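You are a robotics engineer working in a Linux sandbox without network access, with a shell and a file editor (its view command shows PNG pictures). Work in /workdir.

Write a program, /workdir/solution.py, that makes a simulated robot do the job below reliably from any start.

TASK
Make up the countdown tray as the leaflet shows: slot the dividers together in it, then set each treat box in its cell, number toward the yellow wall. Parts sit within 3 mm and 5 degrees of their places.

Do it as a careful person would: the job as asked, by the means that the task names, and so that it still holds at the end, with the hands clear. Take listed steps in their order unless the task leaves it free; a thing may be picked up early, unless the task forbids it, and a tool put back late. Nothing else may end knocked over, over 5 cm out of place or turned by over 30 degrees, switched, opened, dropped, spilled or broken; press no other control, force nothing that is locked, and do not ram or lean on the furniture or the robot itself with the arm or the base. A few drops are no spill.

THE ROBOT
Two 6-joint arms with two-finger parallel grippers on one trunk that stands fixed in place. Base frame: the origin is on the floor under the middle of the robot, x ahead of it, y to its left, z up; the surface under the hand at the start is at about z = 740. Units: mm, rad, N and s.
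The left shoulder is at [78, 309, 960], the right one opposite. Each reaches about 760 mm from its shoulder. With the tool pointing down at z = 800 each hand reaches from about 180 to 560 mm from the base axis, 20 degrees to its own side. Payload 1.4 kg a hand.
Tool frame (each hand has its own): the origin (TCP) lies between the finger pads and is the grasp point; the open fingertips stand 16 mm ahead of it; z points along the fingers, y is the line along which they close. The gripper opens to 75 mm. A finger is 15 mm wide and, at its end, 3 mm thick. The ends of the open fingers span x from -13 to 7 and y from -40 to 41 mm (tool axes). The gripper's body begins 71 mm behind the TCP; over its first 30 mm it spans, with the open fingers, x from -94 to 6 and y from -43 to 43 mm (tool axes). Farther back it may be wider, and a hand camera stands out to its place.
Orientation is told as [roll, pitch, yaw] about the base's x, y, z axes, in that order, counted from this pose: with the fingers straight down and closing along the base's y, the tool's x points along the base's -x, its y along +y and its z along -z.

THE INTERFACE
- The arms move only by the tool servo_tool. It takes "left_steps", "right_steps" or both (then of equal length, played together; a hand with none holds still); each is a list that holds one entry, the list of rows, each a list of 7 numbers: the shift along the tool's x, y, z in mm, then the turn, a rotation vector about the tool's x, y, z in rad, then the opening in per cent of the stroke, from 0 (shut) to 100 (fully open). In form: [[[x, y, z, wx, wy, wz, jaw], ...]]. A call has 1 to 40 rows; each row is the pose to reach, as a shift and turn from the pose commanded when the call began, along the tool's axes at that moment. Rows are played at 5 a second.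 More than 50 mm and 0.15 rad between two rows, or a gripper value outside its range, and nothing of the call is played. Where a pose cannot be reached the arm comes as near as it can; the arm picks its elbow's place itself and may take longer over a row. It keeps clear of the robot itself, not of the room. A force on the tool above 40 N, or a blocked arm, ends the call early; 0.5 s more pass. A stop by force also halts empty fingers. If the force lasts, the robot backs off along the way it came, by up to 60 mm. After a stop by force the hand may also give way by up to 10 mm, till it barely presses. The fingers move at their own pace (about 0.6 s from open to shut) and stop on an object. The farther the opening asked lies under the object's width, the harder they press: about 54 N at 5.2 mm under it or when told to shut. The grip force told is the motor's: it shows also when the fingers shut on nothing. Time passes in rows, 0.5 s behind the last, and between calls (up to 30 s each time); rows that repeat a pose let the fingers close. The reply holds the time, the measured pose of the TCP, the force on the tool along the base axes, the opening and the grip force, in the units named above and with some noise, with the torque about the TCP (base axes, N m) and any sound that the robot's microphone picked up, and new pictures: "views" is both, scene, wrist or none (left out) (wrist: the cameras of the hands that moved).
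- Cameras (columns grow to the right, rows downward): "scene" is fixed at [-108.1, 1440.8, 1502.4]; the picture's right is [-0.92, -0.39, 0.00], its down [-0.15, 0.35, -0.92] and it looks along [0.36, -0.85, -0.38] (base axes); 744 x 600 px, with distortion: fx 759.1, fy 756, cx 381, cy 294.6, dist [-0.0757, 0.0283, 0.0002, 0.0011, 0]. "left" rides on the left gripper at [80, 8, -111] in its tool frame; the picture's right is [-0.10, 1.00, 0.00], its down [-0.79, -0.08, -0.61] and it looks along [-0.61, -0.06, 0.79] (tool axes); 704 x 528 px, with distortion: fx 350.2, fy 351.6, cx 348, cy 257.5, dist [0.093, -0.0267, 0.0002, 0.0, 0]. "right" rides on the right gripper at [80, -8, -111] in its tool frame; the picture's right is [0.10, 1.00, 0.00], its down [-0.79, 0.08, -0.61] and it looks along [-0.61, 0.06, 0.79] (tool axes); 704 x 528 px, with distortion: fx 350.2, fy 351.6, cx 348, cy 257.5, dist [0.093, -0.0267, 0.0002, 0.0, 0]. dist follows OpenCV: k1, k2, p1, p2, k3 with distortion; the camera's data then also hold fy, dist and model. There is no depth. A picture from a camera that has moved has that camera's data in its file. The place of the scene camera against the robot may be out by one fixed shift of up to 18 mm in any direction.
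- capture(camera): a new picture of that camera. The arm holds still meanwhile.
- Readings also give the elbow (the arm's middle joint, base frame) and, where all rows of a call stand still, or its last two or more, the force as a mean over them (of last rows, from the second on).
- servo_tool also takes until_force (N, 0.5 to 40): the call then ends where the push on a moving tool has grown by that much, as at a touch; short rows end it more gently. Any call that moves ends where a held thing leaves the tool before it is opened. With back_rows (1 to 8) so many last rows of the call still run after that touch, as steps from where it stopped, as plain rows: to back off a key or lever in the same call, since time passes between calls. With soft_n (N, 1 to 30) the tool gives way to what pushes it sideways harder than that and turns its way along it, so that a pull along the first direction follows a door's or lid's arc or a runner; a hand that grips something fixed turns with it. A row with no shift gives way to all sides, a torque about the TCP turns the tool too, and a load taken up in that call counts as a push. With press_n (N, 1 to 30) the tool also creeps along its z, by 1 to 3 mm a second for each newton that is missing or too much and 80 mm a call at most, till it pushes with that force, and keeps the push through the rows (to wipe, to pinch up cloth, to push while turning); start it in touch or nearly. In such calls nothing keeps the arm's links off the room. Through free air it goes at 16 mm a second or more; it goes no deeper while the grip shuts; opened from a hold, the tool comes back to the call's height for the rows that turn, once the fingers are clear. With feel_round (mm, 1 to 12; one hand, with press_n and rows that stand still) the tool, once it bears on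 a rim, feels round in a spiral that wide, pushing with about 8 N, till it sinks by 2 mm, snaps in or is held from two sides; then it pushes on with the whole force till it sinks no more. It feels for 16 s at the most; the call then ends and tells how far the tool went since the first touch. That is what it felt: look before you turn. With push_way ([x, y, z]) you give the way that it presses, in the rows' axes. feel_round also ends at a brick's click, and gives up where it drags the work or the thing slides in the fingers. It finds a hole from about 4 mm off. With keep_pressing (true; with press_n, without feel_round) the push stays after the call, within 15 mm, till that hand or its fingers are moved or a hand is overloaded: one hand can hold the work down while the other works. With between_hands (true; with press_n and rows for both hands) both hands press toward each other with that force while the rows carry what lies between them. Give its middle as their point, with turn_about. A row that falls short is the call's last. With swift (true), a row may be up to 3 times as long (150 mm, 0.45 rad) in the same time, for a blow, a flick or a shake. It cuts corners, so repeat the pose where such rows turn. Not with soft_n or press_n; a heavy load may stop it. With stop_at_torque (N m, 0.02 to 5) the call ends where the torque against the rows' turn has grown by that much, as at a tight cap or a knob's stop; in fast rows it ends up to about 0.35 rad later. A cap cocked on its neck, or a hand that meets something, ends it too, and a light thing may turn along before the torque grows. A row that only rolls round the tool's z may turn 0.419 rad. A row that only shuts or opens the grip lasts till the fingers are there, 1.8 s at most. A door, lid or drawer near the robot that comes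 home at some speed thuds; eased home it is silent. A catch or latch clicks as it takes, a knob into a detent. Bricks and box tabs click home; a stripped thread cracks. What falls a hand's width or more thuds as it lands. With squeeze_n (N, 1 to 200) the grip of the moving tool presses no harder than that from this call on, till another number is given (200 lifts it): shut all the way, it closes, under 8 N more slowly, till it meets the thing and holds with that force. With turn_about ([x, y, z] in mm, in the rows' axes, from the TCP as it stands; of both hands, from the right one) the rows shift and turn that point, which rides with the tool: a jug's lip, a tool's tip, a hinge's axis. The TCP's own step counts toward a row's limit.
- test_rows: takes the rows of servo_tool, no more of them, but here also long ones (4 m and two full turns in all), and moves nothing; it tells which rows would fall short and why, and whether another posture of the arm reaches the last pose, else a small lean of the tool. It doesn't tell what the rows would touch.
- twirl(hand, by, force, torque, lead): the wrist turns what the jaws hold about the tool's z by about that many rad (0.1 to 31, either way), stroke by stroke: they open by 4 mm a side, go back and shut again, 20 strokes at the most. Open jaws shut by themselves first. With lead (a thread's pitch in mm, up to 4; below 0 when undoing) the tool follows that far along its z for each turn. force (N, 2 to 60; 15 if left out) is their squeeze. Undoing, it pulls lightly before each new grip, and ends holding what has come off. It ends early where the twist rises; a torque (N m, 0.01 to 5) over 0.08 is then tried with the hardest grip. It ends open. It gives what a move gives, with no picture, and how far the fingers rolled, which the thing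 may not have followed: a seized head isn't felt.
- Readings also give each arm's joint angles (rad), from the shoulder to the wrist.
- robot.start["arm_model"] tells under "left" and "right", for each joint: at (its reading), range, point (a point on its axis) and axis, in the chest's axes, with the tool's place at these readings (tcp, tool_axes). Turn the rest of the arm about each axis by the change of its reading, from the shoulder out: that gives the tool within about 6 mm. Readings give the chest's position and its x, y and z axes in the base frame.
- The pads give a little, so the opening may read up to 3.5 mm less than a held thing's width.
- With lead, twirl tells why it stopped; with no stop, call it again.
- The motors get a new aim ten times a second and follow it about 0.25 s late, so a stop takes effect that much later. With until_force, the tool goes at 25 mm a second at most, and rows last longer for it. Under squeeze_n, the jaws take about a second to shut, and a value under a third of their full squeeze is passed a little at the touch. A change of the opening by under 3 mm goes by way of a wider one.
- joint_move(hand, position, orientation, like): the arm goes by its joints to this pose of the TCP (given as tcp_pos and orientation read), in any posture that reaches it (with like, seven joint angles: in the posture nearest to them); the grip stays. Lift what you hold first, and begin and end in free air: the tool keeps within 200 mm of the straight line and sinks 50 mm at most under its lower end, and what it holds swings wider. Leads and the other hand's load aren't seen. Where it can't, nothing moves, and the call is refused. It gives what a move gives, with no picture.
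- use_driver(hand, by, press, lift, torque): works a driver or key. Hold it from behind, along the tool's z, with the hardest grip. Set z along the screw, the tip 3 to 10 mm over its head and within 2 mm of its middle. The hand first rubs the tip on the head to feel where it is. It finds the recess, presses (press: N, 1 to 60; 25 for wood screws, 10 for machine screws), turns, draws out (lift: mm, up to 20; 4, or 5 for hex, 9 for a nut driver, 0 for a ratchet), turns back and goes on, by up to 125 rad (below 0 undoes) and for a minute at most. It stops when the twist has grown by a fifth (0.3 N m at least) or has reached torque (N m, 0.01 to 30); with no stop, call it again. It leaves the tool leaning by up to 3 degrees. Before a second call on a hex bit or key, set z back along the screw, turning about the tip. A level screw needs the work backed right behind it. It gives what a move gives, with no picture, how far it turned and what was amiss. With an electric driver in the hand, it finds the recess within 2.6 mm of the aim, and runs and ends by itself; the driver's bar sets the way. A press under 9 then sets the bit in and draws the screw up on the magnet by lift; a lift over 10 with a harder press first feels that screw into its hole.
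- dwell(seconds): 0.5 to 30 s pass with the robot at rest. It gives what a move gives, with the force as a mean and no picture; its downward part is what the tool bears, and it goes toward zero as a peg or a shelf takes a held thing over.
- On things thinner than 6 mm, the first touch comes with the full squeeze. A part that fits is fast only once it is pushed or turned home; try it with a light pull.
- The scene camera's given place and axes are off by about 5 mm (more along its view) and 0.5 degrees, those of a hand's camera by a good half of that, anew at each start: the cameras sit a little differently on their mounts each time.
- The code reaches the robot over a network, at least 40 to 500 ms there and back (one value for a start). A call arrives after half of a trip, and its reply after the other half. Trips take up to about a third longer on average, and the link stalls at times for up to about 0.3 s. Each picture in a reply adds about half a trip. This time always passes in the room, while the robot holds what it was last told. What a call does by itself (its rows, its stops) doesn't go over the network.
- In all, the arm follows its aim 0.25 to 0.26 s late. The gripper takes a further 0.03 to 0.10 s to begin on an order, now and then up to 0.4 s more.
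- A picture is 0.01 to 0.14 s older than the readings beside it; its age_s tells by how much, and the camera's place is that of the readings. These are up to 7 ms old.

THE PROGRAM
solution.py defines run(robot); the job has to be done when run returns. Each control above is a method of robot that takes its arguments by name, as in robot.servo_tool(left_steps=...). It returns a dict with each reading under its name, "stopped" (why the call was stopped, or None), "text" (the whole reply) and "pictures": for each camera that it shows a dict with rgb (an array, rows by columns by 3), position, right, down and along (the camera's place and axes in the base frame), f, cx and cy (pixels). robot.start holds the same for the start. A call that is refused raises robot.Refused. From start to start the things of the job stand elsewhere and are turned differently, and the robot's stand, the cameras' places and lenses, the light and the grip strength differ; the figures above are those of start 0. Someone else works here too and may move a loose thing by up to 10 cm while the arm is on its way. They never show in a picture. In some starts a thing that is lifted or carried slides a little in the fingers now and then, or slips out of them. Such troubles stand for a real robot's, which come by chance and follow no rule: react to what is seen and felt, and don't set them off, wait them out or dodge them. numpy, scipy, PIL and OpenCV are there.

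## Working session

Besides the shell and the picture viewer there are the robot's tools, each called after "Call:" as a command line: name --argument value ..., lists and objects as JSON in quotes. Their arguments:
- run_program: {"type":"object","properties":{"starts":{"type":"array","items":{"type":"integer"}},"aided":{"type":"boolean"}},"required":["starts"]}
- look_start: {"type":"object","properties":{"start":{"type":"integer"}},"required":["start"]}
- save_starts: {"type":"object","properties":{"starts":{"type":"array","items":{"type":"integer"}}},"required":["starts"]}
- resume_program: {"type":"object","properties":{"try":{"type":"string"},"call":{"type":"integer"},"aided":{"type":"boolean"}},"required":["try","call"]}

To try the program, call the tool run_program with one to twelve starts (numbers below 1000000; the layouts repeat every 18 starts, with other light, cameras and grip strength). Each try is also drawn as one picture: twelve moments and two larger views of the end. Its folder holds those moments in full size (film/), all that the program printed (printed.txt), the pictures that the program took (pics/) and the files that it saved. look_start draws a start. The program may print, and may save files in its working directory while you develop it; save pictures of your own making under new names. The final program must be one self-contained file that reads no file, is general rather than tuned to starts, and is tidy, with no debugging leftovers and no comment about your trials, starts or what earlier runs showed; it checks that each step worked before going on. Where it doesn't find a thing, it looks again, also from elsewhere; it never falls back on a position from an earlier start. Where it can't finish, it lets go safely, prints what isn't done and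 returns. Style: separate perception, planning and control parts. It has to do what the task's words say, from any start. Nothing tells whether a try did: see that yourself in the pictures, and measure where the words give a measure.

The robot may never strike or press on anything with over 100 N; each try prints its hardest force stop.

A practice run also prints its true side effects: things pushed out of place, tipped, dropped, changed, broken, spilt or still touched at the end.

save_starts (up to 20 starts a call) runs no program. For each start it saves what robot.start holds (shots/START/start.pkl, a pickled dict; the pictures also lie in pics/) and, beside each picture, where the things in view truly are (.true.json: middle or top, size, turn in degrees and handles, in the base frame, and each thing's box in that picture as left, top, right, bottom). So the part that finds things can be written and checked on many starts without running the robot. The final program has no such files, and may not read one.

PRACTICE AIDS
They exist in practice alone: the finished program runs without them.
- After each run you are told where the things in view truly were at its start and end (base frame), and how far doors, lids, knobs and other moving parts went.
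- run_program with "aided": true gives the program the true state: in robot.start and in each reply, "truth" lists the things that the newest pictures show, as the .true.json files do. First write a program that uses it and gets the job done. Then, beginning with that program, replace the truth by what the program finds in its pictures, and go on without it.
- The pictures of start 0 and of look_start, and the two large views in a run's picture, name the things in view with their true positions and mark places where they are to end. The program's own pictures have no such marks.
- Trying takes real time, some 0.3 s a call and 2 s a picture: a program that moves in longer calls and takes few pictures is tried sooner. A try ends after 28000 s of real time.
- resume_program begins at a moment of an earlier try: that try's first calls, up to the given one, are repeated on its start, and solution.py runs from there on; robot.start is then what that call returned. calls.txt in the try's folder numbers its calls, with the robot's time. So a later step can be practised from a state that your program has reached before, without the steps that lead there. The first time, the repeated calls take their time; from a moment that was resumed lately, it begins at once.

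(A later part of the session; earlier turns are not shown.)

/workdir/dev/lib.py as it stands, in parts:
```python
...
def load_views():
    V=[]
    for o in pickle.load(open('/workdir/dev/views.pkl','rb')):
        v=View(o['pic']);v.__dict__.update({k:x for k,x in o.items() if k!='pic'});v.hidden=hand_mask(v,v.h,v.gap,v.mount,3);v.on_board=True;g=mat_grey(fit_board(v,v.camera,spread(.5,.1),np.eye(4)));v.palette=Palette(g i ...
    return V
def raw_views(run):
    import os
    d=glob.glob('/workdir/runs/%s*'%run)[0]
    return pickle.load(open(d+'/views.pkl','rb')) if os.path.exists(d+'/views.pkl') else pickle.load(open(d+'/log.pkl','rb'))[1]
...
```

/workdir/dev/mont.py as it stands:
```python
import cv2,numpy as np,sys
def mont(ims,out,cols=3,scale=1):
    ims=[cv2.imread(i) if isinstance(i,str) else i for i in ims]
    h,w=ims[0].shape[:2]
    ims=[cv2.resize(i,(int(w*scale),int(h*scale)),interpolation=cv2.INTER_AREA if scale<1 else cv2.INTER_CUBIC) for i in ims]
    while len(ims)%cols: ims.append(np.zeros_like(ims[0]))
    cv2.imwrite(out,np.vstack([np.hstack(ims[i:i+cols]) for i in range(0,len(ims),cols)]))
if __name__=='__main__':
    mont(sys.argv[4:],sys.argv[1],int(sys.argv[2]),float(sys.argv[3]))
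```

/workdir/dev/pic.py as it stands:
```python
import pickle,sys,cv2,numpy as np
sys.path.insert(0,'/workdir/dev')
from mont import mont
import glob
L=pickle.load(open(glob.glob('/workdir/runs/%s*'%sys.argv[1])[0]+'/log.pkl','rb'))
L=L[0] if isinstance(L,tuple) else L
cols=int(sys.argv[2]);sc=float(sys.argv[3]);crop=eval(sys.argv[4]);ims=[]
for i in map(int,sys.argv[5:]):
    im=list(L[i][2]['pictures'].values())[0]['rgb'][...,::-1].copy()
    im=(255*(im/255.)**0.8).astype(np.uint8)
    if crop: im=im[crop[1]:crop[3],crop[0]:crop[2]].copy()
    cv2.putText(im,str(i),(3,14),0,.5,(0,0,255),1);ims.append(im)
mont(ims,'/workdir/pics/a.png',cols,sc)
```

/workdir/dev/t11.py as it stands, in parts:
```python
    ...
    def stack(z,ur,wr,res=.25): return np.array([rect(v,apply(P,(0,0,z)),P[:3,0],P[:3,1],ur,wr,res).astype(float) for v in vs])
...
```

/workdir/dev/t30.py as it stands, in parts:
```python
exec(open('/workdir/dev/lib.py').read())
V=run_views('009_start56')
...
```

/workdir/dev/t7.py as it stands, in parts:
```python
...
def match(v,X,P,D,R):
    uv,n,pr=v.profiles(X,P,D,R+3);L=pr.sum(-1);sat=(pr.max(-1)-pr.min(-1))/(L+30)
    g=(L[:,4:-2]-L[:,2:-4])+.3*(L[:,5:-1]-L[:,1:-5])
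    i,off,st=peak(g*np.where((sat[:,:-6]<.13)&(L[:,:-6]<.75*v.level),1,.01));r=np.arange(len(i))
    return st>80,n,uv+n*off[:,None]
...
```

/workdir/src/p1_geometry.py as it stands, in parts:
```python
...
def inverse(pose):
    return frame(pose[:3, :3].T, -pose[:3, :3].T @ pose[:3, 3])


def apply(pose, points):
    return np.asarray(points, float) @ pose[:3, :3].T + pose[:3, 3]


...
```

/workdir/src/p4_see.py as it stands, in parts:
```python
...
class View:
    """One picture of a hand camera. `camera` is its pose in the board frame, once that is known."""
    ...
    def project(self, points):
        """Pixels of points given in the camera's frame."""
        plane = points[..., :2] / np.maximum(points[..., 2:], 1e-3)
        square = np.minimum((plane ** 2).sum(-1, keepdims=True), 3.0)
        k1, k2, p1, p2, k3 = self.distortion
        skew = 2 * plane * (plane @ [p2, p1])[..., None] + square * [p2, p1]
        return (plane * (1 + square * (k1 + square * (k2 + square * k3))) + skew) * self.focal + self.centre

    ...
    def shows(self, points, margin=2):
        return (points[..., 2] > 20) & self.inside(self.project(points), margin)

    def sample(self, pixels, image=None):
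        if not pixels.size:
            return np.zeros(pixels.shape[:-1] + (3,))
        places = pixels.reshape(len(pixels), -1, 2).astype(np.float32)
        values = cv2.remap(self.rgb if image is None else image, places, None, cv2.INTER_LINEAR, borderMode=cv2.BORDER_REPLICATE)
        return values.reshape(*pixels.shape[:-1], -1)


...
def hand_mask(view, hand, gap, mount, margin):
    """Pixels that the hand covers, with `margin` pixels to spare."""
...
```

View /workdir/runs/010_start60/film.png

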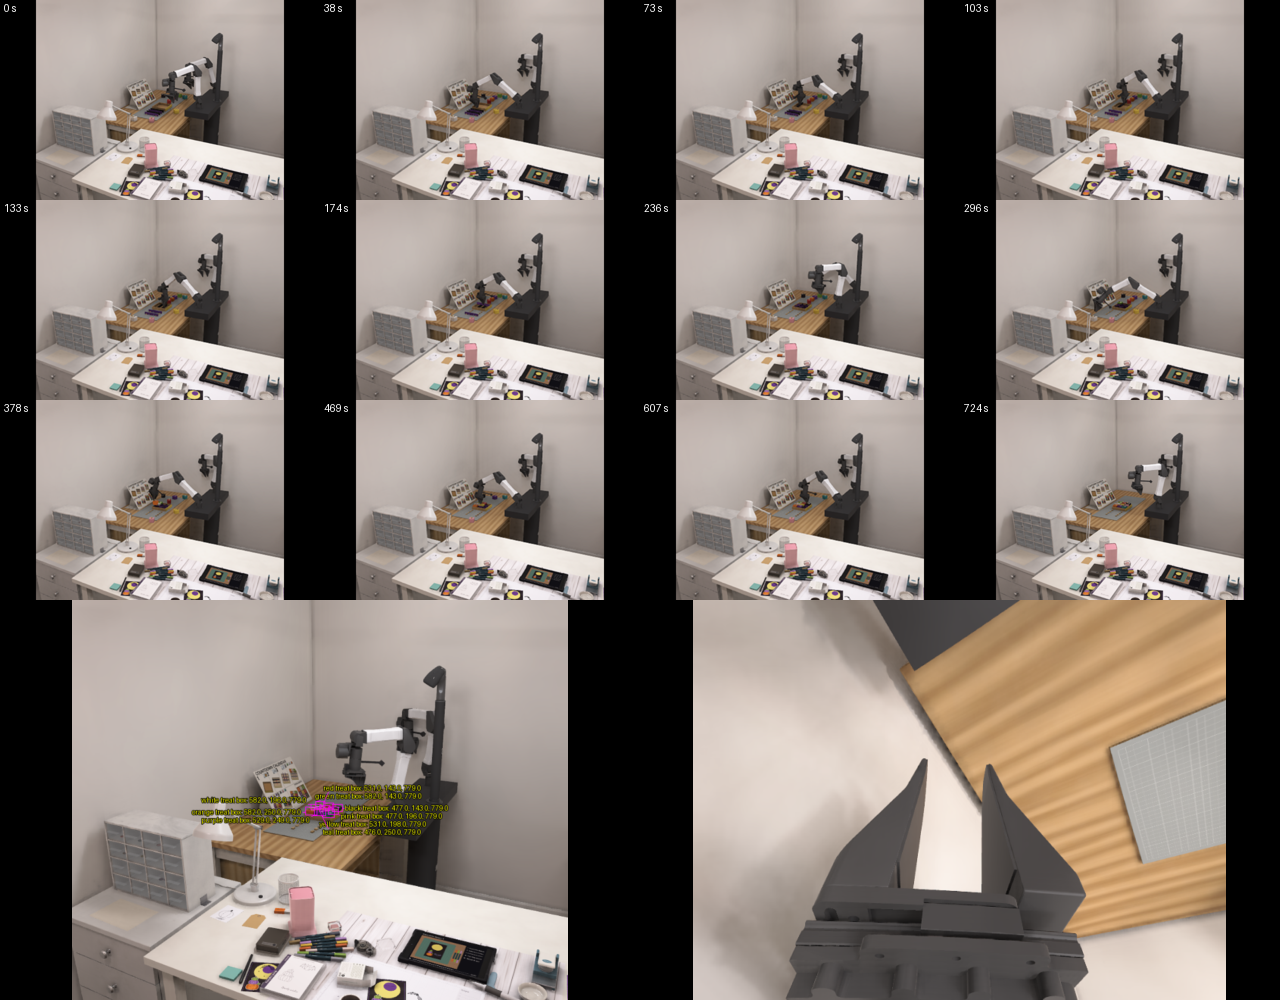

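```bash
cd /workdir && python - <<'E'
import pickle,glob,re,collections
for f in sorted(glob.glob('/workdir/runs/0*/log.pkl')):
    L=pickle.load(open(f,'rb'));L=L[0] if isinstance(L,tuple) else L
    for i,e in enumerate(L):
        t=e[2].get('text','')
        ls=[l for l in t.split('\n') if l and not re.match(r'(t|left_|right_|chest|left joints|right joints|stops so far)',l) or l.startswith('the')]
        if e[0]=='capture' or e[0]=='start': continue
        if ls: print(f.split('/')[3],i,ls,e[2].get('right_tcp_pos'),e[2].get('right_joint angles'))
E
python dev/pic.py 010_start60 2 .9 None 3 5 7 9; cp pics/a.png pics/b.png
```

```text
004_start12 211 ["stopped in row 3 (right hand): the force on the tool changed by as much as was asked; the commanded pose now lies on the row's line, as far along as the tool got"] [430.0, 9.5, 817.7] [0.677, 0.958, 0.0, 1.051, 0.997, 1.677, 0.667]
005_start20 1 ['left hand out of reach, approached as far as the arm can: row 5 (row 5: joint 4 at its end (1 is at the shoulder); short by 17.0 mm and 0.035 rad)'] [347.4, -188.7, 967.0] [0.325, 0.297, 0.0, 1.536, 1.309, 1.573, 0.325]
005_start20 2 ['right hand out of reach, approached as far as the arm can: row 4 (row 4: joint 4 at its end (1 is at the shoulder); short by 35.0 mm and 0.087 rad)'] [321.6, -231.2, 1055.8] [0.241, 0.106, 0.0, 1.395, 1.532, 1.538, -0.019]
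005_start20 4 ['left hand out of reach, approached as far as the arm can: row 1 (row 1: joint 4 at its end (1 is at the shoulder); short by 6.0 mm and 0.07 rad)'] [321.6, -231.4, 1055.9] [0.239, 0.106, 0.0, 1.395, 1.532, 1.539, -0.019]
005_start20 9 ['right hand out of reach, approached as far as the arm can: row 1 (row 1: joint 4 at its end (1 is at the shoulder); short by 7.0 mm and 0.07 rad)'] [318.6, -236.8, 1056.6] [0.22, 0.087, 0.0, 1.412, 1.531, 1.541, 0.014]
006_start33 75 ["left hand out of reach, approached as far as the arm can: row 1 (row 1: the arm can't take that pose from this posture; short by 0.0 mm and 0.07 rad)"] [212.3, -425.6, 1030.6] [-0.689, -0.15, 0.0, 1.754, 1.48, 1.574, 0.01]
006_start33 101 ['stopped in row 1 (left hand): the force on the tool passed its limit at 40 N (the readings are from after the stop); the commanded pose is now the measured one'] [212.3, -425.8, 1030.6] [-0.689, -0.15, 0.0, 1.754, 1.48, 1.574, 0.01]
008_start48 122 ['stopped in row 9 (right hand): the held thing left the tool; the commanded pose is now the measured one'] [529.9, -325.5, 881.0] [-0.047, 0.749, 0.0, 1.176, 0.958, 1.663, 0.278]
008_start48 138 ['stopped in row 8 (right hand): the held thing left the tool; the commanded pose is now the measured one'] [530.1, -319.0, 876.1] [-0.031, 0.773, 0.0, 1.152, 1.004, 1.744, 0.59]
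009_start66 148 ['stopped in row 7 (left hand): the held thing left the tool; the commanded pose is now the measured one'] [211.7, -426.3, 1029.9] [-0.695, -0.154, 0.0, 1.758, 1.475, 1.571, 0.009]
010_start55 128 ['stopped in row 10 (right hand): the held thing left the tool; the commanded pose is now the measured one'] [420.4, -41.4, 871.0] [0.611, 0.646, 0.0, 1.391, 0.846, 1.546, 0.023]
010_start60 10 ['the right forearm leant on something, up to 4 N'] [227.3, -408.9, 1033.4] [-0.637, -0.157, 0.0, 1.747, 1.475, 1.487, -0.045]
010_start60 12 ['the right forearm leant on something, up to 5 N'] [227.3, -408.8, 1033.4] [-0.637, -0.157, 0.0, 1.747, 1.475, 1.487, -0.045]
010_start60 13 ['the right forearm leant on something, up to 8 N'] [227.2, -408.7, 1033.4] [-0.637, -0.157, 0.0, 1.747, 1.475, 1.487, -0.045]
010_start60 15 ['the right forearm leant on something, up to 8 N'] [227.2, -408.6, 1033.4] [-0.637, -0.157, 0.0, 1.747, 1.477, 1.487, -0.045]
010_start60 17 ['the right forearm leant on something, up to 7 N'] [227.2, -408.6, 1033.4] [-0.637, -0.157, 0.0, 1.747, 1.477, 1.487, -0.045]
010_start60 19 ['the right forearm leant on something, up to 8 N'] [227.1, -408.5, 1033.3] [-0.637, -0.159, 0.0, 1.747, 1.477, 1.487, -0.045]
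010_start60 21 ['the right forearm leant on something, up to 9 N'] [226.9, -408.4, 1033.3] [-0.637, -0.159, 0.0, 1.749, 1.475, 1.487, -0.044]
010_start60 23 ['the right forearm leant on something, up to 9 N'] [227.1, -408.4, 1033.5] [-0.637, -0.159, 0.0, 1.749, 1.477, 1.487, -0.042]
010_start60 24 ['the right forearm leant on something, up to 7 N'] [227.1, -408.4, 1033.5] [-0.637, -0.159, 0.0, 1.749, 1.477, 1.487, -0.042]
010_start60 26 ['the right forearm leant on something, up to 9 N'] [227.0, -408.4, 1033.5] [-0.637, -0.159, 0.0, 1.749, 1.477, 1.487, -0.04]
010_start60 27 ['the right forearm leant on something, up to 9 N'] [226.9, -408.3, 1033.5] [-0.639, -0.159, 0.0, 1.749, 1.477, 1.487, -0.04]
010_start60 29 ['the right forearm leant on something, up to 9 N'] [226.8, -408.3, 1033.5] [-0.639, -0.161, 0.0, 1.749, 1.477, 1.487, -0.04]
010_start60 30 ['the right forearm leant on something, up to 9 N'] [226.7, -408.2, 1033.5] [-0.639, -0.161, 0.0, 1.751, 1.477, 1.487, -0.038]
010_start60 31 ['the right forearm leant on something, up to 8 N'] [226.6, -408.2, 1033.5] [-0.639, -0.161, 0.0, 1.751, 1.477, 1.487, -0.038]
010_start60 32 ['the right forearm leant on something, up to 9 N'] [226.2, -408.2, 1033.5] [-0.639, -0.161, 0.0, 1.751, 1.478, 1.487, -0.037]
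010_start60 33 ['the right forearm leant on something, up to 9 N'] [225.9, -408.2, 1033.5] [-0.639, -0.161, 0.0, 1.751, 1.478, 1.489, -0.037]
010_start60 34 ['the right forearm leant on something, up to 9 N'] [225.8, -408.2, 1033.5] [-0.639, -0.161, 0.0, 1.751, 1.478, 1.489, -0.037]
010_start60 35 ['the right forearm leant on something, up to 9 N'] [225.7, -408.1, 1033.5] [-0.639, -0.161, 0.0, 1.751, 1.478, 1.489, -0.037]
010_start60 36 ['the right forearm leant on something, up to 7 N'] [225.7, -408.1, 1033.5] [-0.639, -0.161, 0.0, 1.751, 1.478, 1.489, -0.037]
010_start60 37 ['the right forearm leant on something, up to 8 N'] [225.7, -408.1, 1033.5] [-0.639, -0.161, 0.0, 1.751, 1.478, 1.489, -0.037]
010_start60 38 ['the right forearm leant on something, up to 8 N'] [225.7, -408.1, 1033.5] [-0.639, -0.161, 0.0, 1.751, 1.478, 1.489, -0.037]
010_start60 40 ['the right forearm leant on something, up to 9 N'] [225.5, -408.0, 1033.5] [-0.639, -0.161, 0.0, 1.751, 1.48, 1.489, -0.037]
010_start60 42 ['the right forearm leant on something, up to 9 N'] [225.3, -408.0, 1033.5] [-0.639, -0.162, 0.0, 1.751, 1.48, 1.489, -0.035]
010_start60 43 ['the right forearm leant on something, up to 7 N'] [225.3, -408.0, 1033.5] [-0.639, -0.162, 0.0, 1.751, 1.48, 1.489, -0.035]
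010_start60 45 ['the right forearm leant on something, up to 9 N'] [225.2, -408.0, 1033.5] [-0.641, -0.162, 0.0, 1.751, 1.48, 1.491, -0.035]
010_start60 46 ['the right forearm leant on something, up to 8 N'] [224.9, -408.0, 1033.5] [-0.641, -0.162, 0.0, 1.752, 1.48, 1.491, -0.035]
010_start60 48 ['the right forearm leant on something, up to 9 N'] [224.9, -408.0, 1033.5] [-0.641, -0.162, 0.0, 1.752, 1.48, 1.491, -0.035]
010_start60 49 ['the right forearm leant on something, up to 9 N'] [224.7, -407.9, 1033.6] [-0.641, -0.162, 0.0, 1.752, 1.482, 1.491, -0.035]
010_start60 50 ['the right forearm leant on something, up to 8 N'] [224.7, -407.9, 1033.6] [-0.641, -0.162, 0.0, 1.752, 1.482, 1.491, -0.035]
010_start60 51 ['the right forearm leant on something, up to 8 N'] [224.5, -407.9, 1033.6] [-0.641, -0.162, 0.0, 1.752, 1.482, 1.491, -0.035]
010_start60 52 ['the right forearm leant on something, up to 9 N'] [224.4, -407.8, 1033.7] [-0.641, -0.162, 0.0, 1.752, 1.482, 1.492, -0.035]
010_start60 53 ['the right forearm leant on something, up to 9 N'] [224.0, -407.7, 1033.8] [-0.641, -0.162, 0.0, 1.752, 1.484, 1.492, -0.035]
010_start60 54 ['the right forearm leant on something, up to 8 N'] [223.9, -407.7, 1033.8] [-0.641, -0.162, 0.0, 1.752, 1.484, 1.492, -0.033]
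010_start60 55 ['the right forearm leant on something, up to 9 N'] [223.5, -407.8, 1033.9] [-0.641, -0.162, 0.0, 1.752, 1.485, 1.492, -0.033]
010_start60 56 ['the right forearm leant on something, up to 7 N'] [223.5, -407.8, 1033.9] [-0.641, -0.162, 0.0, 1.752, 1.485, 1.492, -0.033]
010_start60 57 ['the right forearm leant on something, up to 7 N'] [223.5, -407.8, 1033.9] [-0.641, -0.162, 0.0, 1.752, 1.485, 1.492, -0.033]
010_start60 58 ['the right forearm leant on something, up to 8 N'] [223.5, -407.8, 1033.9] [-0.641, -0.164, 0.0, 1.752, 1.485, 1.492, -0.033]
010_start60 60 ['the right forearm leant on something, up to 9 N'] [223.4, -407.8, 1033.9] [-0.641, -0.164, 0.0, 1.752, 1.485, 1.494, -0.033]
010_start60 62 ['the right forearm leant on something, up to 9 N'] [223.2, -407.8, 1033.9] [-0.641, -0.164, 0.0, 1.752, 1.485, 1.494, -0.033]
010_start60 63 ['the right forearm leant on something, up to 9 N'] [223.1, -407.8, 1033.9] [-0.642, -0.164, 0.0, 1.752, 1.485, 1.494, -0.033]
010_start60 64 ['the right forearm leant on something, up to 7 N'] [223.1, -407.8, 1033.9] [-0.642, -0.164, 0.0, 1.752, 1.485, 1.494, -0.033]
010_start60 66 ['the right forearm leant on something, up to 9 N'] [223.1, -407.8, 1033.9] [-0.642, -0.164, 0.0, 1.752, 1.485, 1.494, -0.033]
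010_start60 67 ['the right forearm leant on something, up to 9 N'] [223.0, -407.8, 1033.8] [-0.642, -0.164, 0.0, 1.752, 1.485, 1.494, -0.033]
010_start60 69 ['the right forearm leant on something, up to 9 N'] [222.9, -407.8, 1033.8] [-0.642, -0.164, 0.0, 1.752, 1.487, 1.494, -0.033]
010_start60 70 ['the right forearm leant on something, up to 9 N'] [222.9, -407.8, 1033.8] [-0.642, -0.164, 0.0, 1.752, 1.487, 1.494, -0.031]
010_start60 71 ['the right forearm leant on something, up to 9 N'] [222.8, -407.8, 1033.8] [-0.642, -0.164, 0.0, 1.752, 1.487, 1.494, -0.031]
010_start60 72 ['the right forearm leant on something, up to 9 N'] [222.7, -407.8, 1033.8] [-0.642, -0.164, 0.0, 1.752, 1.487, 1.494, -0.031]
010_start60 73 ['the right forearm leant on something, up to 9 N'] [222.6, -407.7, 1033.8] [-0.642, -0.164, 0.0, 1.754, 1.487, 1.494, -0.031]
010_start60 74 ['the right forearm leant on something, up to 9 N'] [222.5, -407.7, 1033.8] [-0.642, -0.164, 0.0, 1.754, 1.487, 1.496, -0.031]
010_start60 75 ['the right forearm leant on something, up to 7 N'] [222.5, -407.7, 1033.8] [-0.642, -0.164, 0.0, 1.754, 1.487, 1.496, -0.031]
010_start60 76 ['the right forearm leant on something, up to 8 N'] [222.5, -407.7, 1033.8] [-0.642, -0.164, 0.0, 1.754, 1.487, 1.496, -0.031]
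010_start60 77 ['the right forearm leant on something, up to 9 N'] [222.5, -407.7, 1033.8] [-0.642, -0.164, 0.0, 1.754, 1.487, 1.496, -0.031]
010_start60 79 ['the right forearm leant on something, up to 9 N'] [222.2, -407.7, 1033.6] [-0.642, -0.166, 0.0, 1.754, 1.487, 1.496, -0.031]
010_start60 81 ['the right forearm leant on something, up to 10 N'] [222.0, -407.6, 1033.7] [-0.642, -0.166, 0.0, 1.754, 1.489, 1.496, -0.03]
010_start60 82 ['the right forearm leant on something, up to 7 N'] [222.0, -407.6, 1033.7] [-0.642, -0.166, 0.0, 1.754, 1.489, 1.496, -0.03]
010_start60 84 ['the right forearm leant on something, up to 9 N'] [221.9, -407.6, 1033.7] [-0.642, -0.166, 0.0, 1.754, 1.489, 1.496, -0.03]
010_start60 85 ['the right forearm leant on something, up to 9 N'] [221.7, -407.6, 1033.7] [-0.642, -0.166, 0.0, 1.754, 1.489, 1.496, -0.03]
010_start60 87 ['the right forearm leant on something, up to 9 N'] [221.7, -407.6, 1033.7] [-0.644, -0.166, 0.0, 1.754, 1.489, 1.497, -0.03]
010_start60 88 ['the right forearm leant on something, up to 9 N'] [221.7, -407.6, 1033.8] [-0.644, -0.166, 0.0, 1.754, 1.489, 1.497, -0.03]
010_start60 89 ['the right forearm leant on something, up to 9 N'] [221.6, -407.6, 1033.8] [-0.644, -0.166, 0.0, 1.754, 1.491, 1.497, -0.03]
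010_start60 90 ['the right forearm leant on something, up to 9 N'] [221.5, -407.6, 1033.8] [-0.644, -0.166, 0.0, 1.754, 1.491, 1.497, -0.03]
010_start60 91 ['the right forearm leant on something, up to 9 N'] [221.4, -407.5, 1033.8] [-0.644, -0.166, 0.0, 1.754, 1.491, 1.497, -0.03]
010_start60 92 ['the right forearm leant on something, up to 9 N'] [221.3, -407.5, 1033.8] [-0.644, -0.166, 0.0, 1.754, 1.491, 1.497, -0.03]
010_start60 93 ['the right forearm leant on something, up to 8 N'] [221.3, -407.5, 1033.8] [-0.644, -0.166, 0.0, 1.754, 1.491, 1.497, -0.03]
010_start60 94 ['the right forearm leant on something, up to 8 N'] [221.3, -407.5, 1033.8] [-0.644, -0.166, 0.0, 1.754, 1.491, 1.497, -0.03]
010_start60 95 ['the right forearm leant on something, up to 9 N'] [221.3, -407.5, 1033.8] [-0.644, -0.166, 0.0, 1.754, 1.491, 1.497, -0.03]
010_start60 97 ['the right forearm leant on something, up to 9 N'] [221.3, -407.5, 1033.8] [-0.644, -0.166, 0.0, 1.754, 1.491, 1.497, -0.03]
010_start60 98 ['the right forearm leant on something, up to 12 N'] [503.8, -294.3, 858.6] [-0.099, 0.702, 0.0, 1.374, 0.897, 1.443, 0.716]
010_start60 108 ['the right forearm leant on something, up to 12 N'] [213.2, -413.6, 1031.1] [-0.639, -0.159, 0.0, 1.761, 1.499, 1.573, 0.012]
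010_start60 109 ['the right forearm leant on something, up to 12 N'] [213.1, -413.6, 1031.2] [-0.639, -0.159, 0.0, 1.761, 1.501, 1.573, 0.012]
010_start60 111 ['the right forearm leant on something, up to 12 N'] [213.0, -413.5, 1031.2] [-0.641, -0.157, 0.0, 1.761, 1.501, 1.573, 0.012]
010_start60 112 ['the right forearm leant on something, up to 12 N'] [213.0, -413.5, 1031.3] [-0.641, -0.157, 0.0, 1.761, 1.501, 1.573, 0.012]
010_start60 113 ['the right forearm leant on something, up to 12 N'] [213.0, -413.5, 1031.3] [-0.641, -0.157, 0.0, 1.759, 1.501, 1.573, 0.012]
010_start60 114 ['the right forearm leant on something, up to 11 N'] [213.0, -413.5, 1031.3] [-0.641, -0.157, 0.0, 1.759, 1.501, 1.573, 0.012]
010_start60 115 ['the right forearm leant on something, up to 12 N'] [212.8, -413.4, 1031.4] [-0.641, -0.157, 0.0, 1.759, 1.503, 1.573, 0.012]
010_start60 117 ['the right forearm leant on something, up to 12 N'] [212.7, -413.3, 1031.5] [-0.641, -0.157, 0.0, 1.759, 1.503, 1.573, 0.012]
010_start60 118 ['the right forearm leant on something, up to 12 N'] [212.7, -413.3, 1031.6] [-0.641, -0.157, 0.0, 1.759, 1.504, 1.573, 0.012]
010_start60 119 ['the right forearm leant on something, up to 14 N'] [212.6, -413.2, 1031.4] [-0.641, -0.157, 0.0, 1.759, 1.504, 1.573, 0.012]
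010_start60 120 ['the right forearm leant on something, up to 12 N'] [212.6, -413.2, 1031.4] [-0.641, -0.157, 0.0, 1.759, 1.504, 1.573, 0.012]
010_start60 121 ['the right forearm leant on something, up to 11 N'] [212.6, -413.2, 1031.4] [-0.641, -0.157, 0.0, 1.759, 1.504, 1.573, 0.012]
010_start60 122 ['the right forearm leant on something, up to 11 N'] [212.5, -413.2, 1031.4] [-0.641, -0.157, 0.0, 1.759, 1.504, 1.573, 0.012]
010_start60 124 ['the right forearm leant on something, up to 13 N'] [212.5, -413.1, 1031.5] [-0.641, -0.157, 0.0, 1.759, 1.504, 1.573, 0.012]
010_start60 126 ['the right forearm leant on something, up to 13 N'] [212.4, -413.1, 1031.6] [-0.641, -0.157, 0.0, 1.758, 1.506, 1.573, 0.012]
010_start60 127 ['the right forearm leant on something, up to 12 N'] [212.4, -413.1, 1031.6] [-0.641, -0.157, 0.0, 1.758, 1.506, 1.573, 0.012]
010_start60 128 ['the right forearm leant on something, up to 12 N'] [212.3, -413.0, 1031.6] [-0.641, -0.157, 0.0, 1.758, 1.506, 1.573, 0.012]
010_start60 130 ['the right forearm leant on something, up to 13 N'] [212.2, -413.0, 1031.7] [-0.641, -0.157, 0.0, 1.758, 1.506, 1.573, 0.012]
010_start60 131 ['the right forearm leant on something, up to 13 N'] [212.2, -413.0, 1031.7] [-0.641, -0.157, 0.0, 1.758, 1.508, 1.573, 0.012]
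010_start60 132 ['the right forearm leant on something, up to 12 N'] [212.2, -412.9, 1031.7] [-0.641, -0.157, 0.0, 1.758, 1.508, 1.573, 0.012]
010_start60 133 ['the right forearm leant on something, up to 11 N'] [212.2, -412.9, 1031.7] [-0.641, -0.157, 0.0, 1.758, 1.508, 1.573, 0.012]
< truncated lines 101-103 >
...he right forearm leant on something, up to 11 N'] [530.3, -76.7, 867.8] [0.421, 0.949, 0.0, 0.874, 1.058, 1.311, -0.829]
010_start60 148 ['the right forearm leant on something, up to 34 N', 'stopped in row 16 (right hand): the arm was blocked; the commanded pose is now the measured one'] [214.4, -413.8, 1026.1] [-0.635, -0.182, 0.0, 1.796, 1.459, 1.581, 0.047]
010_start60 150 ['the right forearm leant on something, up to 16 N'] [207.1, -411.8, 1032.2] [-0.648, -0.162, 0.0, 1.763, 1.522, 1.573, -0.002]
010_start60 151 ['the right forearm leant on something, up to 15 N'] [207.0, -411.7, 1032.3] [-0.648, -0.162, 0.0, 1.763, 1.524, 1.573, -0.002]
010_start60 153 ['the right forearm leant on something, up to 15 N'] [206.9, -411.7, 1032.4] [-0.648, -0.161, 0.0, 1.761, 1.524, 1.573, -0.002]
010_start60 154 ['the right forearm leant on something, up to 15 N'] [206.9, -411.6, 1032.4] [-0.648, -0.161, 0.0, 1.761, 1.524, 1.573, -0.002]
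010_start60 155 ['the right forearm leant on something, up to 15 N'] [206.9, -411.6, 1032.4] [-0.648, -0.161, 0.0, 1.761, 1.524, 1.573, -0.002]
010_start60 156 ['the right forearm leant on something, up to 14 N'] [206.9, -411.6, 1032.4] [-0.648, -0.161, 0.0, 1.761, 1.524, 1.573, -0.002]
010_start60 157 ['the right forearm leant on something, up to 16 N'] [206.8, -411.6, 1032.5] [-0.648, -0.161, 0.0, 1.761, 1.525, 1.573, -0.002]
010_start60 159 ['the right forearm leant on something, up to 15 N'] [206.8, -411.5, 1032.5] [-0.648, -0.161, 0.0, 1.761, 1.525, 1.573, -0.002]
010_start60 160 ['the right forearm leant on something, up to 16 N'] [206.7, -411.5, 1032.5] [-0.648, -0.161, 0.0, 1.761, 1.525, 1.573, -0.002]
010_start60 161 ['the right forearm leant on something, up to 16 N'] [206.7, -411.4, 1032.6] [-0.648, -0.161, 0.0, 1.761, 1.525, 1.573, -0.002]
010_start60 162 ['the right forearm leant on something, up to 15 N'] [206.7, -411.4, 1032.6] [-0.648, -0.161, 0.0, 1.761, 1.527, 1.573, -0.002]
010_start60 163 ['the right forearm leant on something, up to 16 N'] [206.7, -411.4, 1032.6] [-0.648, -0.161, 0.0, 1.761, 1.527, 1.573, -0.002]
010_start60 164 ['the right forearm leant on something, up to 15 N'] [206.7, -411.4, 1032.6] [-0.648, -0.161, 0.0, 1.761, 1.527, 1.573, -0.002]
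010_start60 165 ['the right forearm leant on something, up to 15 N'] [206.6, -411.4, 1032.6] [-0.648, -0.161, 0.0, 1.761, 1.527, 1.573, -0.002]
010_start60 167 ['the right forearm leant on something, up to 16 N'] [206.6, -411.4, 1032.7] [-0.648, -0.161, 0.0, 1.761, 1.527, 1.573, -0.002]
010_start60 169 ['the right forearm leant on something, up to 16 N'] [206.6, -411.4, 1032.7] [-0.648, -0.161, 0.0, 1.761, 1.527, 1.573, -0.002]
010_start60 170 ['the right forearm leant on something, up to 15 N'] [206.6, -411.3, 1032.7] [-0.648, -0.161, 0.0, 1.761, 1.527, 1.573, -0.002]
010_start60 171 ['the right forearm leant on something, up to 15 N'] [206.6, -411.3, 1032.7] [-0.648, -0.161, 0.0, 1.761, 1.527, 1.573, -0.002]
010_start60 172 ['the right forearm leant on something, up to 15 N'] [206.6, -411.3, 1032.7] [-0.648, -0.161, 0.0, 1.759, 1.527, 1.573, -0.002]
010_start60 173 ['the right forearm leant on something, up to 15 N'] [206.5, -411.2, 1032.7] [-0.648, -0.161, 0.0, 1.759, 1.527, 1.573, -0.002]
010_start60 175 ['the right forearm leant on something, up to 16 N'] [206.5, -411.2, 1032.7] [-0.648, -0.161, 0.0, 1.759, 1.529, 1.573, -0.002]
010_start60 176 ['the right forearm leant on something, up to 15 N'] [206.5, -411.1, 1032.7] [-0.648, -0.161, 0.0, 1.759, 1.529, 1.573, -0.002]
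010_start60 178 ['the right forearm leant on something, up to 16 N'] [206.4, -411.1, 1032.7] [-0.648, -0.161, 0.0, 1.759, 1.529, 1.573, -0.002]
010_start60 179 ['the right forearm leant on something, up to 16 N'] [206.4, -411.1, 1032.7] [-0.648, -0.161, 0.0, 1.759, 1.529, 1.573, -0.002]
010_start60 180 ['the right forearm leant on something, up to 15 N'] [206.4, -411.1, 1032.8] [-0.648, -0.161, 0.0, 1.759, 1.529, 1.573, -0.002]
010_start60 181 ['the right forearm leant on something, up to 16 N'] [206.4, -411.1, 1032.8] [-0.648, -0.161, 0.0, 1.759, 1.529, 1.573, -0.002]
010_start60 182 ['the right forearm leant on something, up to 15 N'] [206.4, -411.1, 1032.8] [-0.648, -0.161, 0.0, 1.759, 1.529, 1.573, -0.002]
010_start60 183 ['the right forearm leant on something, up to 14 N'] [206.4, -411.1, 1032.8] [-0.648, -0.161, 0.0, 1.759, 1.529, 1.573, -0.002]
010_start60 184 ['the right forearm leant on something, up to 15 N'] [206.4, -411.1, 1032.8] [-0.648, -0.161, 0.0, 1.759, 1.529, 1.573, -0.002]
010_start60 186 ['the right forearm leant on something, up to 15 N'] [206.4, -411.1, 1032.8] [-0.648, -0.161, 0.0, 1.759, 1.529, 1.573, -0.002]
010_start60 188 ['the right forearm leant on something, up to 15 N'] [206.4, -411.0, 1032.8] [-0.648, -0.161, 0.0, 1.759, 1.529, 1.573, -0.002]
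010_start60 189 ['the right forearm leant on something, up to 15 N'] [206.4, -411.0, 1032.8] [-0.648, -0.161, 0.0, 1.759, 1.529, 1.573, -0.002]
010_start60 190 ['the right forearm leant on something, up to 15 N'] [206.4, -411.0, 1032.8] [-0.648, -0.161, 0.0, 1.759, 1.529, 1.573, -0.002]
010_start60 191 ['the right forearm leant on something, up to 15 N'] [206.4, -411.0, 1032.8] [-0.648, -0.161, 0.0, 1.759, 1.529, 1.573, -0.002]
010_start60 192 ['the right forearm leant on something, up to 16 N'] [206.3, -411.0, 1032.9] [-0.648, -0.161, 0.0, 1.759, 1.529, 1.573, -0.002]
010_start60 194 ['the right forearm leant on something, up to 16 N'] [206.3, -411.0, 1032.9] [-0.648, -0.161, 0.0, 1.759, 1.531, 1.573, -0.002]
010_start60 195 ['the right forearm leant on something, up to 16 N'] [206.3, -411.0, 1032.9] [-0.648, -0.161, 0.0, 1.759, 1.531, 1.573, -0.002]
010_start60 196 ['the right forearm leant on something, up to 16 N'] [206.3, -411.0, 1032.9] [-0.648, -0.161, 0.0, 1.759, 1.531, 1.573, -0.002]
010_start60 197 ['the right forearm leant on something, up to 15 N'] [206.3, -411.0, 1032.9] [-0.648, -0.161, 0.0, 1.759, 1.531, 1.573, -0.002]
010_start60 198 ['the right forearm leant on something, up to 15 N'] [206.3, -411.0, 1032.9] [-0.648, -0.161, 0.0, 1.759, 1.531, 1.573, -0.002]
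010_start60 199 ['the right forearm leant on something, up to 15 N'] [206.3, -411.0, 1032.9] [-0.648, -0.161, 0.0, 1.759, 1.531, 1.573, -0.002]
010_start60 201 ['the right forearm leant on something, up to 16 N'] [206.3, -410.9, 1032.9] [-0.648, -0.161, 0.0, 1.759, 1.531, 1.573, -0.002]
010_start60 202 ['the right forearm leant on something, up to 14 N'] [540.8, -182.3, 867.2] [0.22, 0.785, 0.0, 1.18, 0.846, 1.415, -0.372]
010_start60 213 ['the right forearm leant on something, up to 43 N', 'stopped in row 17 (right hand): the arm was blocked; the commanded pose is now the measured one'] [212.9, -414.6, 1025.3] [-0.637, -0.182, 0.0, 1.801, 1.461, 1.583, 0.021]
010_start60 215 ['the right forearm leant on something, up to 14 N'] [207.1, -412.1, 1030.4] [-0.648, -0.164, 0.0, 1.772, 1.513, 1.576, 0.003]
010_start60 216 ['the right forearm leant on something, up to 14 N'] [207.0, -411.9, 1030.5] [-0.648, -0.164, 0.0, 1.772, 1.515, 1.576, 0.003]
010_start60 218 ['the right forearm leant on something, up to 14 N'] [206.9, -411.9, 1030.6] [-0.648, -0.164, 0.0, 1.77, 1.517, 1.576, 0.003]
010_start60 219 ['the right forearm leant on something, up to 14 N'] [206.9, -411.9, 1030.6] [-0.648, -0.164, 0.0, 1.77, 1.517, 1.576, 0.003]
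010_start60 220 ['the right forearm leant on something, up to 14 N'] [206.8, -411.8, 1030.7] [-0.648, -0.164, 0.0, 1.77, 1.517, 1.576, 0.003]
010_start60 221 ['the right forearm leant on something, up to 14 N'] [206.8, -411.8, 1030.7] [-0.648, -0.164, 0.0, 1.77, 1.517, 1.576, 0.003]
010_start60 222 ['the right forearm leant on something, up to 14 N'] [206.7, -411.7, 1030.8] [-0.648, -0.164, 0.0, 1.77, 1.518, 1.574, 0.003]
010_start60 224 ['the right forearm leant on something, up to 15 N'] [206.6, -411.6, 1030.9] [-0.648, -0.164, 0.0, 1.77, 1.518, 1.574, 0.003]
010_start60 225 ['the right forearm leant on something, up to 15 N'] [206.4, -411.4, 1031.0] [-0.648, -0.164, 0.0, 1.768, 1.52, 1.574, 0.003]
010_start60 226 ['the right forearm leant on something, up to 14 N'] [206.4, -411.4, 1031.0] [-0.648, -0.164, 0.0, 1.768, 1.52, 1.574, 0.003]
010_start60 227 ['the right forearm leant on something, up to 14 N'] [206.3, -411.3, 1031.0] [-0.648, -0.162, 0.0, 1.768, 1.52, 1.574, 0.003]
010_start60 228 ['the right forearm leant on something, up to 14 N'] [206.3, -411.3, 1031.1] [-0.648, -0.162, 0.0, 1.768, 1.52, 1.574, 0.003]
010_start60 229 ['the right forearm leant on something, up to 13 N'] [206.3, -411.3, 1031.1] [-0.648, -0.162, 0.0, 1.768, 1.52, 1.574, 0.003]
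010_start60 230 ['the right forearm leant on something, up to 14 N'] [206.2, -411.3, 1031.1] [-0.648, -0.162, 0.0, 1.768, 1.52, 1.574, 0.003]
010_start60 232 ['the right forearm leant on something, up to 15 N'] [206.2, -411.2, 1031.1] [-0.648, -0.162, 0.0, 1.768, 1.522, 1.574, 0.003]
010_start60 233 ['the right forearm leant on something, up to 13 N'] [663.2, -184.9, 865.3] [0.195, 0.923, 0.0, 1.093, 0.356, 1.641, 0.176]
010_start60 244 ['the right forearm leant on something, up to 14 N'] [215.9, -416.4, 1028.0] [-0.634, -0.15, 0.0, 1.766, 1.482, 1.578, 0.0]
010_start60 245 ['the right forearm leant on something, up to 13 N'] [215.6, -416.2, 1028.1] [-0.635, -0.15, 0.0, 1.766, 1.484, 1.578, 0.0]
010_start60 247 ['the right forearm leant on something, up to 14 N'] [215.4, -415.9, 1028.4] [-0.635, -0.15, 0.0, 1.765, 1.485, 1.578, 0.0]
010_start60 248 ['the right forearm leant on something, up to 13 N'] [215.4, -415.9, 1028.4] [-0.635, -0.15, 0.0, 1.765, 1.485, 1.578, 0.0]
010_start60 249 ['the right forearm leant on something, up to 14 N'] [215.1, -415.8, 1028.6] [-0.635, -0.15, 0.0, 1.765, 1.487, 1.578, 0.0]
010_start60 251 ['the right forearm leant on something, up to 14 N'] [214.9, -415.7, 1028.7] [-0.637, -0.152, 0.0, 1.765, 1.487, 1.576, 0.0]
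010_start60 252 ['the right forearm leant on something, up to 15 N'] [214.7, -415.6, 1028.6] [-0.637, -0.152, 0.0, 1.765, 1.489, 1.576, 0.0]
010_start60 253 ['the right forearm leant on something, up to 14 N'] [214.7, -415.6, 1028.7] [-0.637, -0.152, 0.0, 1.765, 1.489, 1.576, 0.0]
010_start60 254 ['the right forearm leant on something, up to 13 N'] [214.7, -415.6, 1028.7] [-0.637, -0.152, 0.0, 1.765, 1.489, 1.576, 0.0]
010_start60 255 ['the right forearm leant on something, up to 13 N'] [214.6, -415.6, 1028.7] [-0.637, -0.152, 0.0, 1.765, 1.489, 1.576, 0.0]
010_start60 257 ['the right forearm leant on something, up to 14 N'] [214.5, -415.5, 1028.7] [-0.637, -0.152, 0.0, 1.765, 1.489, 1.576, 0.0]
010_start60 259 ['the right forearm leant on something, up to 16 N'] [214.3, -415.3, 1028.8] [-0.637, -0.152, 0.0, 1.765, 1.491, 1.576, 0.0]
010_start60 260 ['the right forearm leant on something, up to 14 N'] [214.3, -415.3, 1028.9] [-0.637, -0.152, 0.0, 1.765, 1.491, 1.576, 0.0]
010_start60 261 ['the right forearm leant on something, up to 13 N'] [214.2, -415.3, 1028.9] [-0.637, -0.152, 0.0, 1.765, 1.491, 1.576, 0.0]
010_start60 262 ['the right forearm leant on something, up to 15 N'] [214.3, -415.3, 1028.9] [-0.637, -0.152, 0.0, 1.765, 1.491, 1.576, 0.0]
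010_start60 264 ['the right forearm leant on something, up to 15 N'] [214.2, -415.2, 1029.0] [-0.637, -0.152, 0.0, 1.765, 1.492, 1.576, 0.0]
010_start60 265 ['the right forearm leant on something, up to 15 N'] [214.0, -415.1, 1029.1] [-0.637, -0.154, 0.0, 1.765, 1.492, 1.576, 0.0]
010_start60 266 ['the right forearm leant on something, up to 14 N'] [214.0, -415.1, 1029.1] [-0.639, -0.154, 0.0, 1.765, 1.492, 1.576, 0.0]
010_start60 267 ['the right forearm leant on something, up to 14 N'] [213.9, -415.1, 1029.1] [-0.639, -0.154, 0.0, 1.765, 1.492, 1.576, 0.0]
010_start60 268 ['the right forearm leant on something, up to 13 N'] [213.9, -415.1, 1029.1] [-0.639, -0.154, 0.0, 1.765, 1.492, 1.576, 0.0]
010_start60 269 ['the right forearm leant on something, up to 13 N'] [213.9, -415.1, 1029.1] [-0.639, -0.154, 0.0, 1.765, 1.492, 1.576, 0.0]
010_start60 271 ['the right forearm leant on something, up to 15 N'] [213.8, -415.0, 1029.1] [-0.639, -0.154, 0.0, 1.765, 1.494, 1.576, 0.0]
010_start60 272 ['the right forearm leant on something, up to 13 N'] [433.9, -244.6, 861.7] [0.143, 0.466, 0.0, 1.71, 0.777, 1.492, -0.264]
010_start60 283 ['the right forearm leant on something, up to 14 N', 'stopped in row 17 (right hand): the force on the tool passed its limit at 40 N (the readings are from after the stop); the commanded pose is now the measured one'] [213.9, -414.5, 1025.9] [-0.635, -0.176, 0.0, 1.794, 1.464, 1.58, 0.017]
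010_start60 285 ['the right forearm leant on something, up to 14 N'] [207.9, -411.6, 1031.3] [-0.646, -0.159, 0.0, 1.763, 1.52, 1.574, 0.005]
010_start60 286 ['the right forearm leant on something, up to 14 N'] [207.8, -411.5, 1031.4] [-0.646, -0.159, 0.0, 1.763, 1.52, 1.574, 0.005]
010_start60 288 ['the right forearm leant on something, up to 14 N'] [207.7, -411.4, 1031.5] [-0.646, -0.159, 0.0, 1.763, 1.522, 1.574, 0.005]
010_start60 289 ['the right forearm leant on something, up to 14 N'] [207.7, -411.4, 1031.5] [-0.646, -0.159, 0.0, 1.763, 1.522, 1.574, 0.005]
010_start60 290 ['the right forearm leant on something, up to 14 N'] [207.7, -411.4, 1031.5] [-0.646, -0.159, 0.0, 1.763, 1.522, 1.574, 0.005]
010_start60 291 ['the right forearm leant on something, up to 14 N'] [207.7, -411.4, 1031.5] [-0.646, -0.159, 0.0, 1.763, 1.522, 1.574, 0.005]
010_start60 292 ['the right forearm leant on something, up to 15 N'] [207.5, -411.3, 1031.7] [-0.646, -0.159, 0.0, 1.761, 1.524, 1.574, 0.005]
010_start60 294 ['the right forearm leant on something, up to 15 N'] [207.5, -411.2, 1031.7] [-0.646, -0.159, 0.0, 1.761, 1.524, 1.574, 0.005]
010_start60 295 ['the right forearm leant on something, up to 15 N'] [207.4, -411.2, 1031.8] [-0.646, -0.159, 0.0, 1.761, 1.524, 1.574, 0.005]
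010_start60 296 ['the right forearm leant on something, up to 14 N'] [207.4, -411.2, 1031.8] [-0.646, -0.159, 0.0, 1.761, 1.524, 1.574, 0.005]
010_start60 297 ['the right forearm leant on something, up to 15 N'] [207.4, -411.2, 1031.8] [-0.646, -0.159, 0.0, 1.761, 1.525, 1.574, 0.005]
010_start60 298 ['the right forearm leant on something, up to 14 N'] [207.4, -411.2, 1031.8] [-0.646, -0.159, 0.0, 1.761, 1.525, 1.574, 0.005]
010_start60 299 ['the right forearm leant on something, up to 14 N'] [207.4, -411.2, 1031.8] [-0.646, -0.159, 0.0, 1.761, 1.525, 1.574, 0.005]
010_start60 301 ['the right forearm leant on something, up to 14 N'] [207.2, -411.2, 1032.2] [-0.646, -0.159, 0.0, 1.761, 1.525, 1.574, 0.005]
010_start60 303 ['the right forearm leant on something, up to 14 N'] [207.1, -411.2, 1032.2] [-0.646, -0.159, 0.0, 1.761, 1.525, 1.574, 0.005]
010_start60 305 ['the right forearm leant on something, up to 15 N'] [207.1, -411.2, 1032.2] [-0.646, -0.159, 0.0, 1.761, 1.525, 1.574, 0.005]
```

View /workdir/pics/b.png

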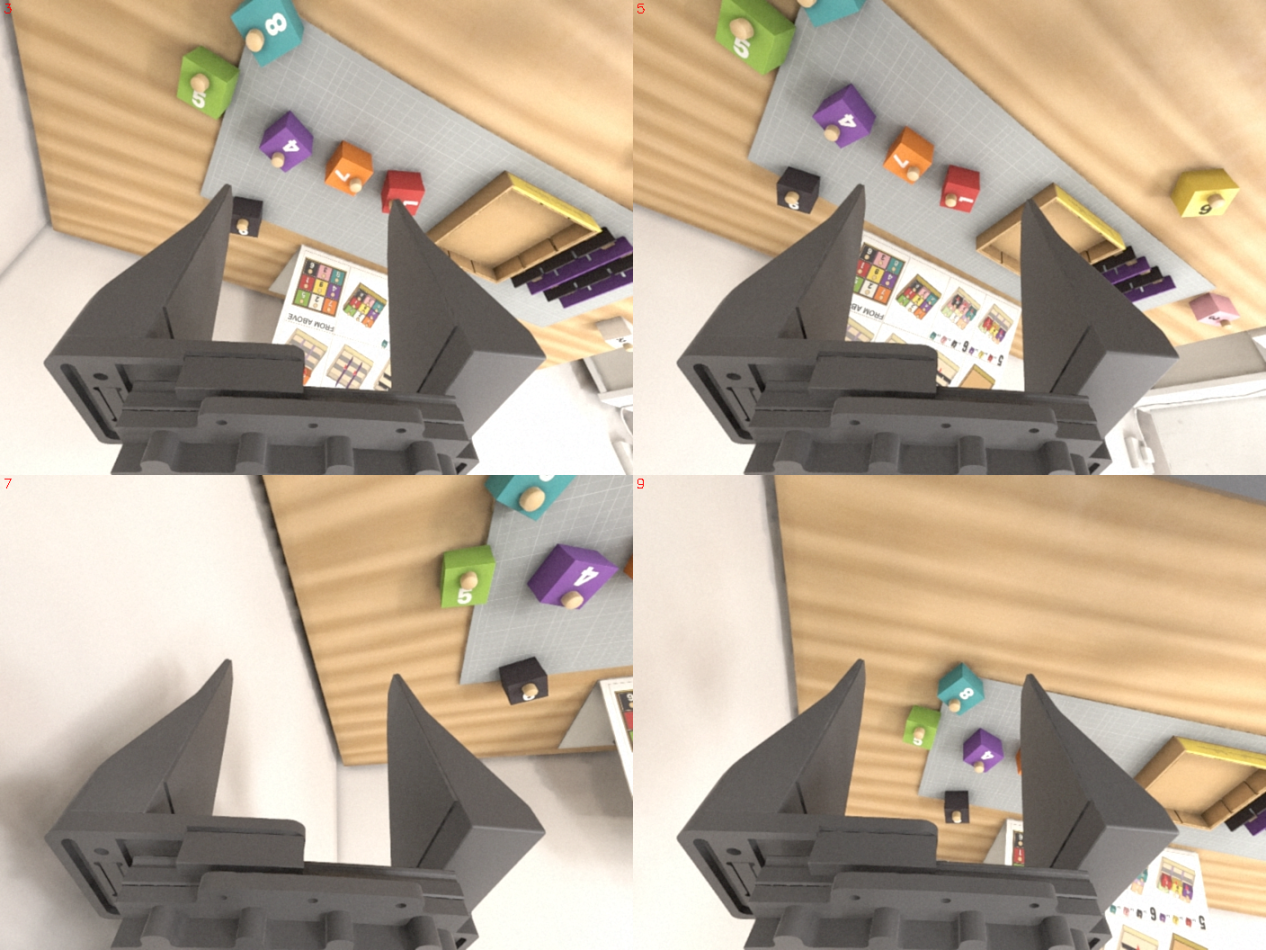

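View /workdir/runs/010_start60/film/11_724s.png

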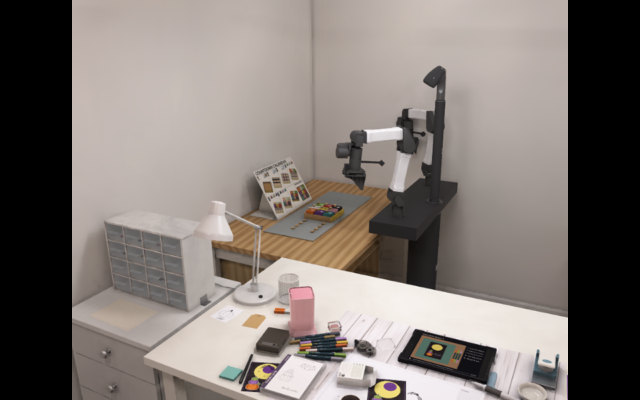

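```bash
cd /workdir && cat > dev/t32.py <<'E'
exec(open('/workdir/dev/lib.py').read())
ims=[]
for run in sys.argv[1:]:
    R=raw_views(run);x,y=np.meshgrid(np.arange(500,-520,-3.),np.arange(900,-900,-3.),indexing='ij');acc=np.zeros(x.shape+(3,));w=np.zeros(x.shape)+1e-9
    for i,o in R.items():
        if not o['on_board'] or o['tool'][2,3]<150: continue
        v=View(o['pic']);v.hidden=hand_mask(v,o['h'],o['gap'],o['mount'],8)
        s=apply(inverse(o['camera']),np.stack([x,y,np.full(x.shape,-6.)],-1));ok=v.shows(s)&(s[...,2]>0.55*np.linalg.norm(s,axis=-1))
        k=ok/np.linalg.norm(s,axis=-1)**6*1e15;acc+=v.sample(v.project(s))*k[...,None];w+=k
    im=(acc/w[...,None])[...,::-1].astype(np.uint8).copy()
    for gx in range(-500,501,100): cv2.line(im,(0,(500-gx)//3),(600,(500-gx)//3),(255,0,0) if gx else (0,0,255),1);cv2.putText(im,str(gx),(0,(500-gx)//3+10),0,.35,(0,0,255),1)
    for gy in range(-800,801,100): cv2.line(im,((900-gy)//3,0),((900-gy)//3,400),(255,0,0) if gy else (0,0,255),1);cv2.putText(im,str(gy//100),((900-gy)//3,10),0,.35,(0,0,255),1)
    cv2.putText(im,run,(30,330),0,.5,(0,255,0),1);ims.append(im)
mont(ims,'pics/a.png',2,1.2)
E
python dev/t32.py 010_start60 010_start55 010_start61 009_start56 009_start66 008_start39
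```

```text
(no output)
```

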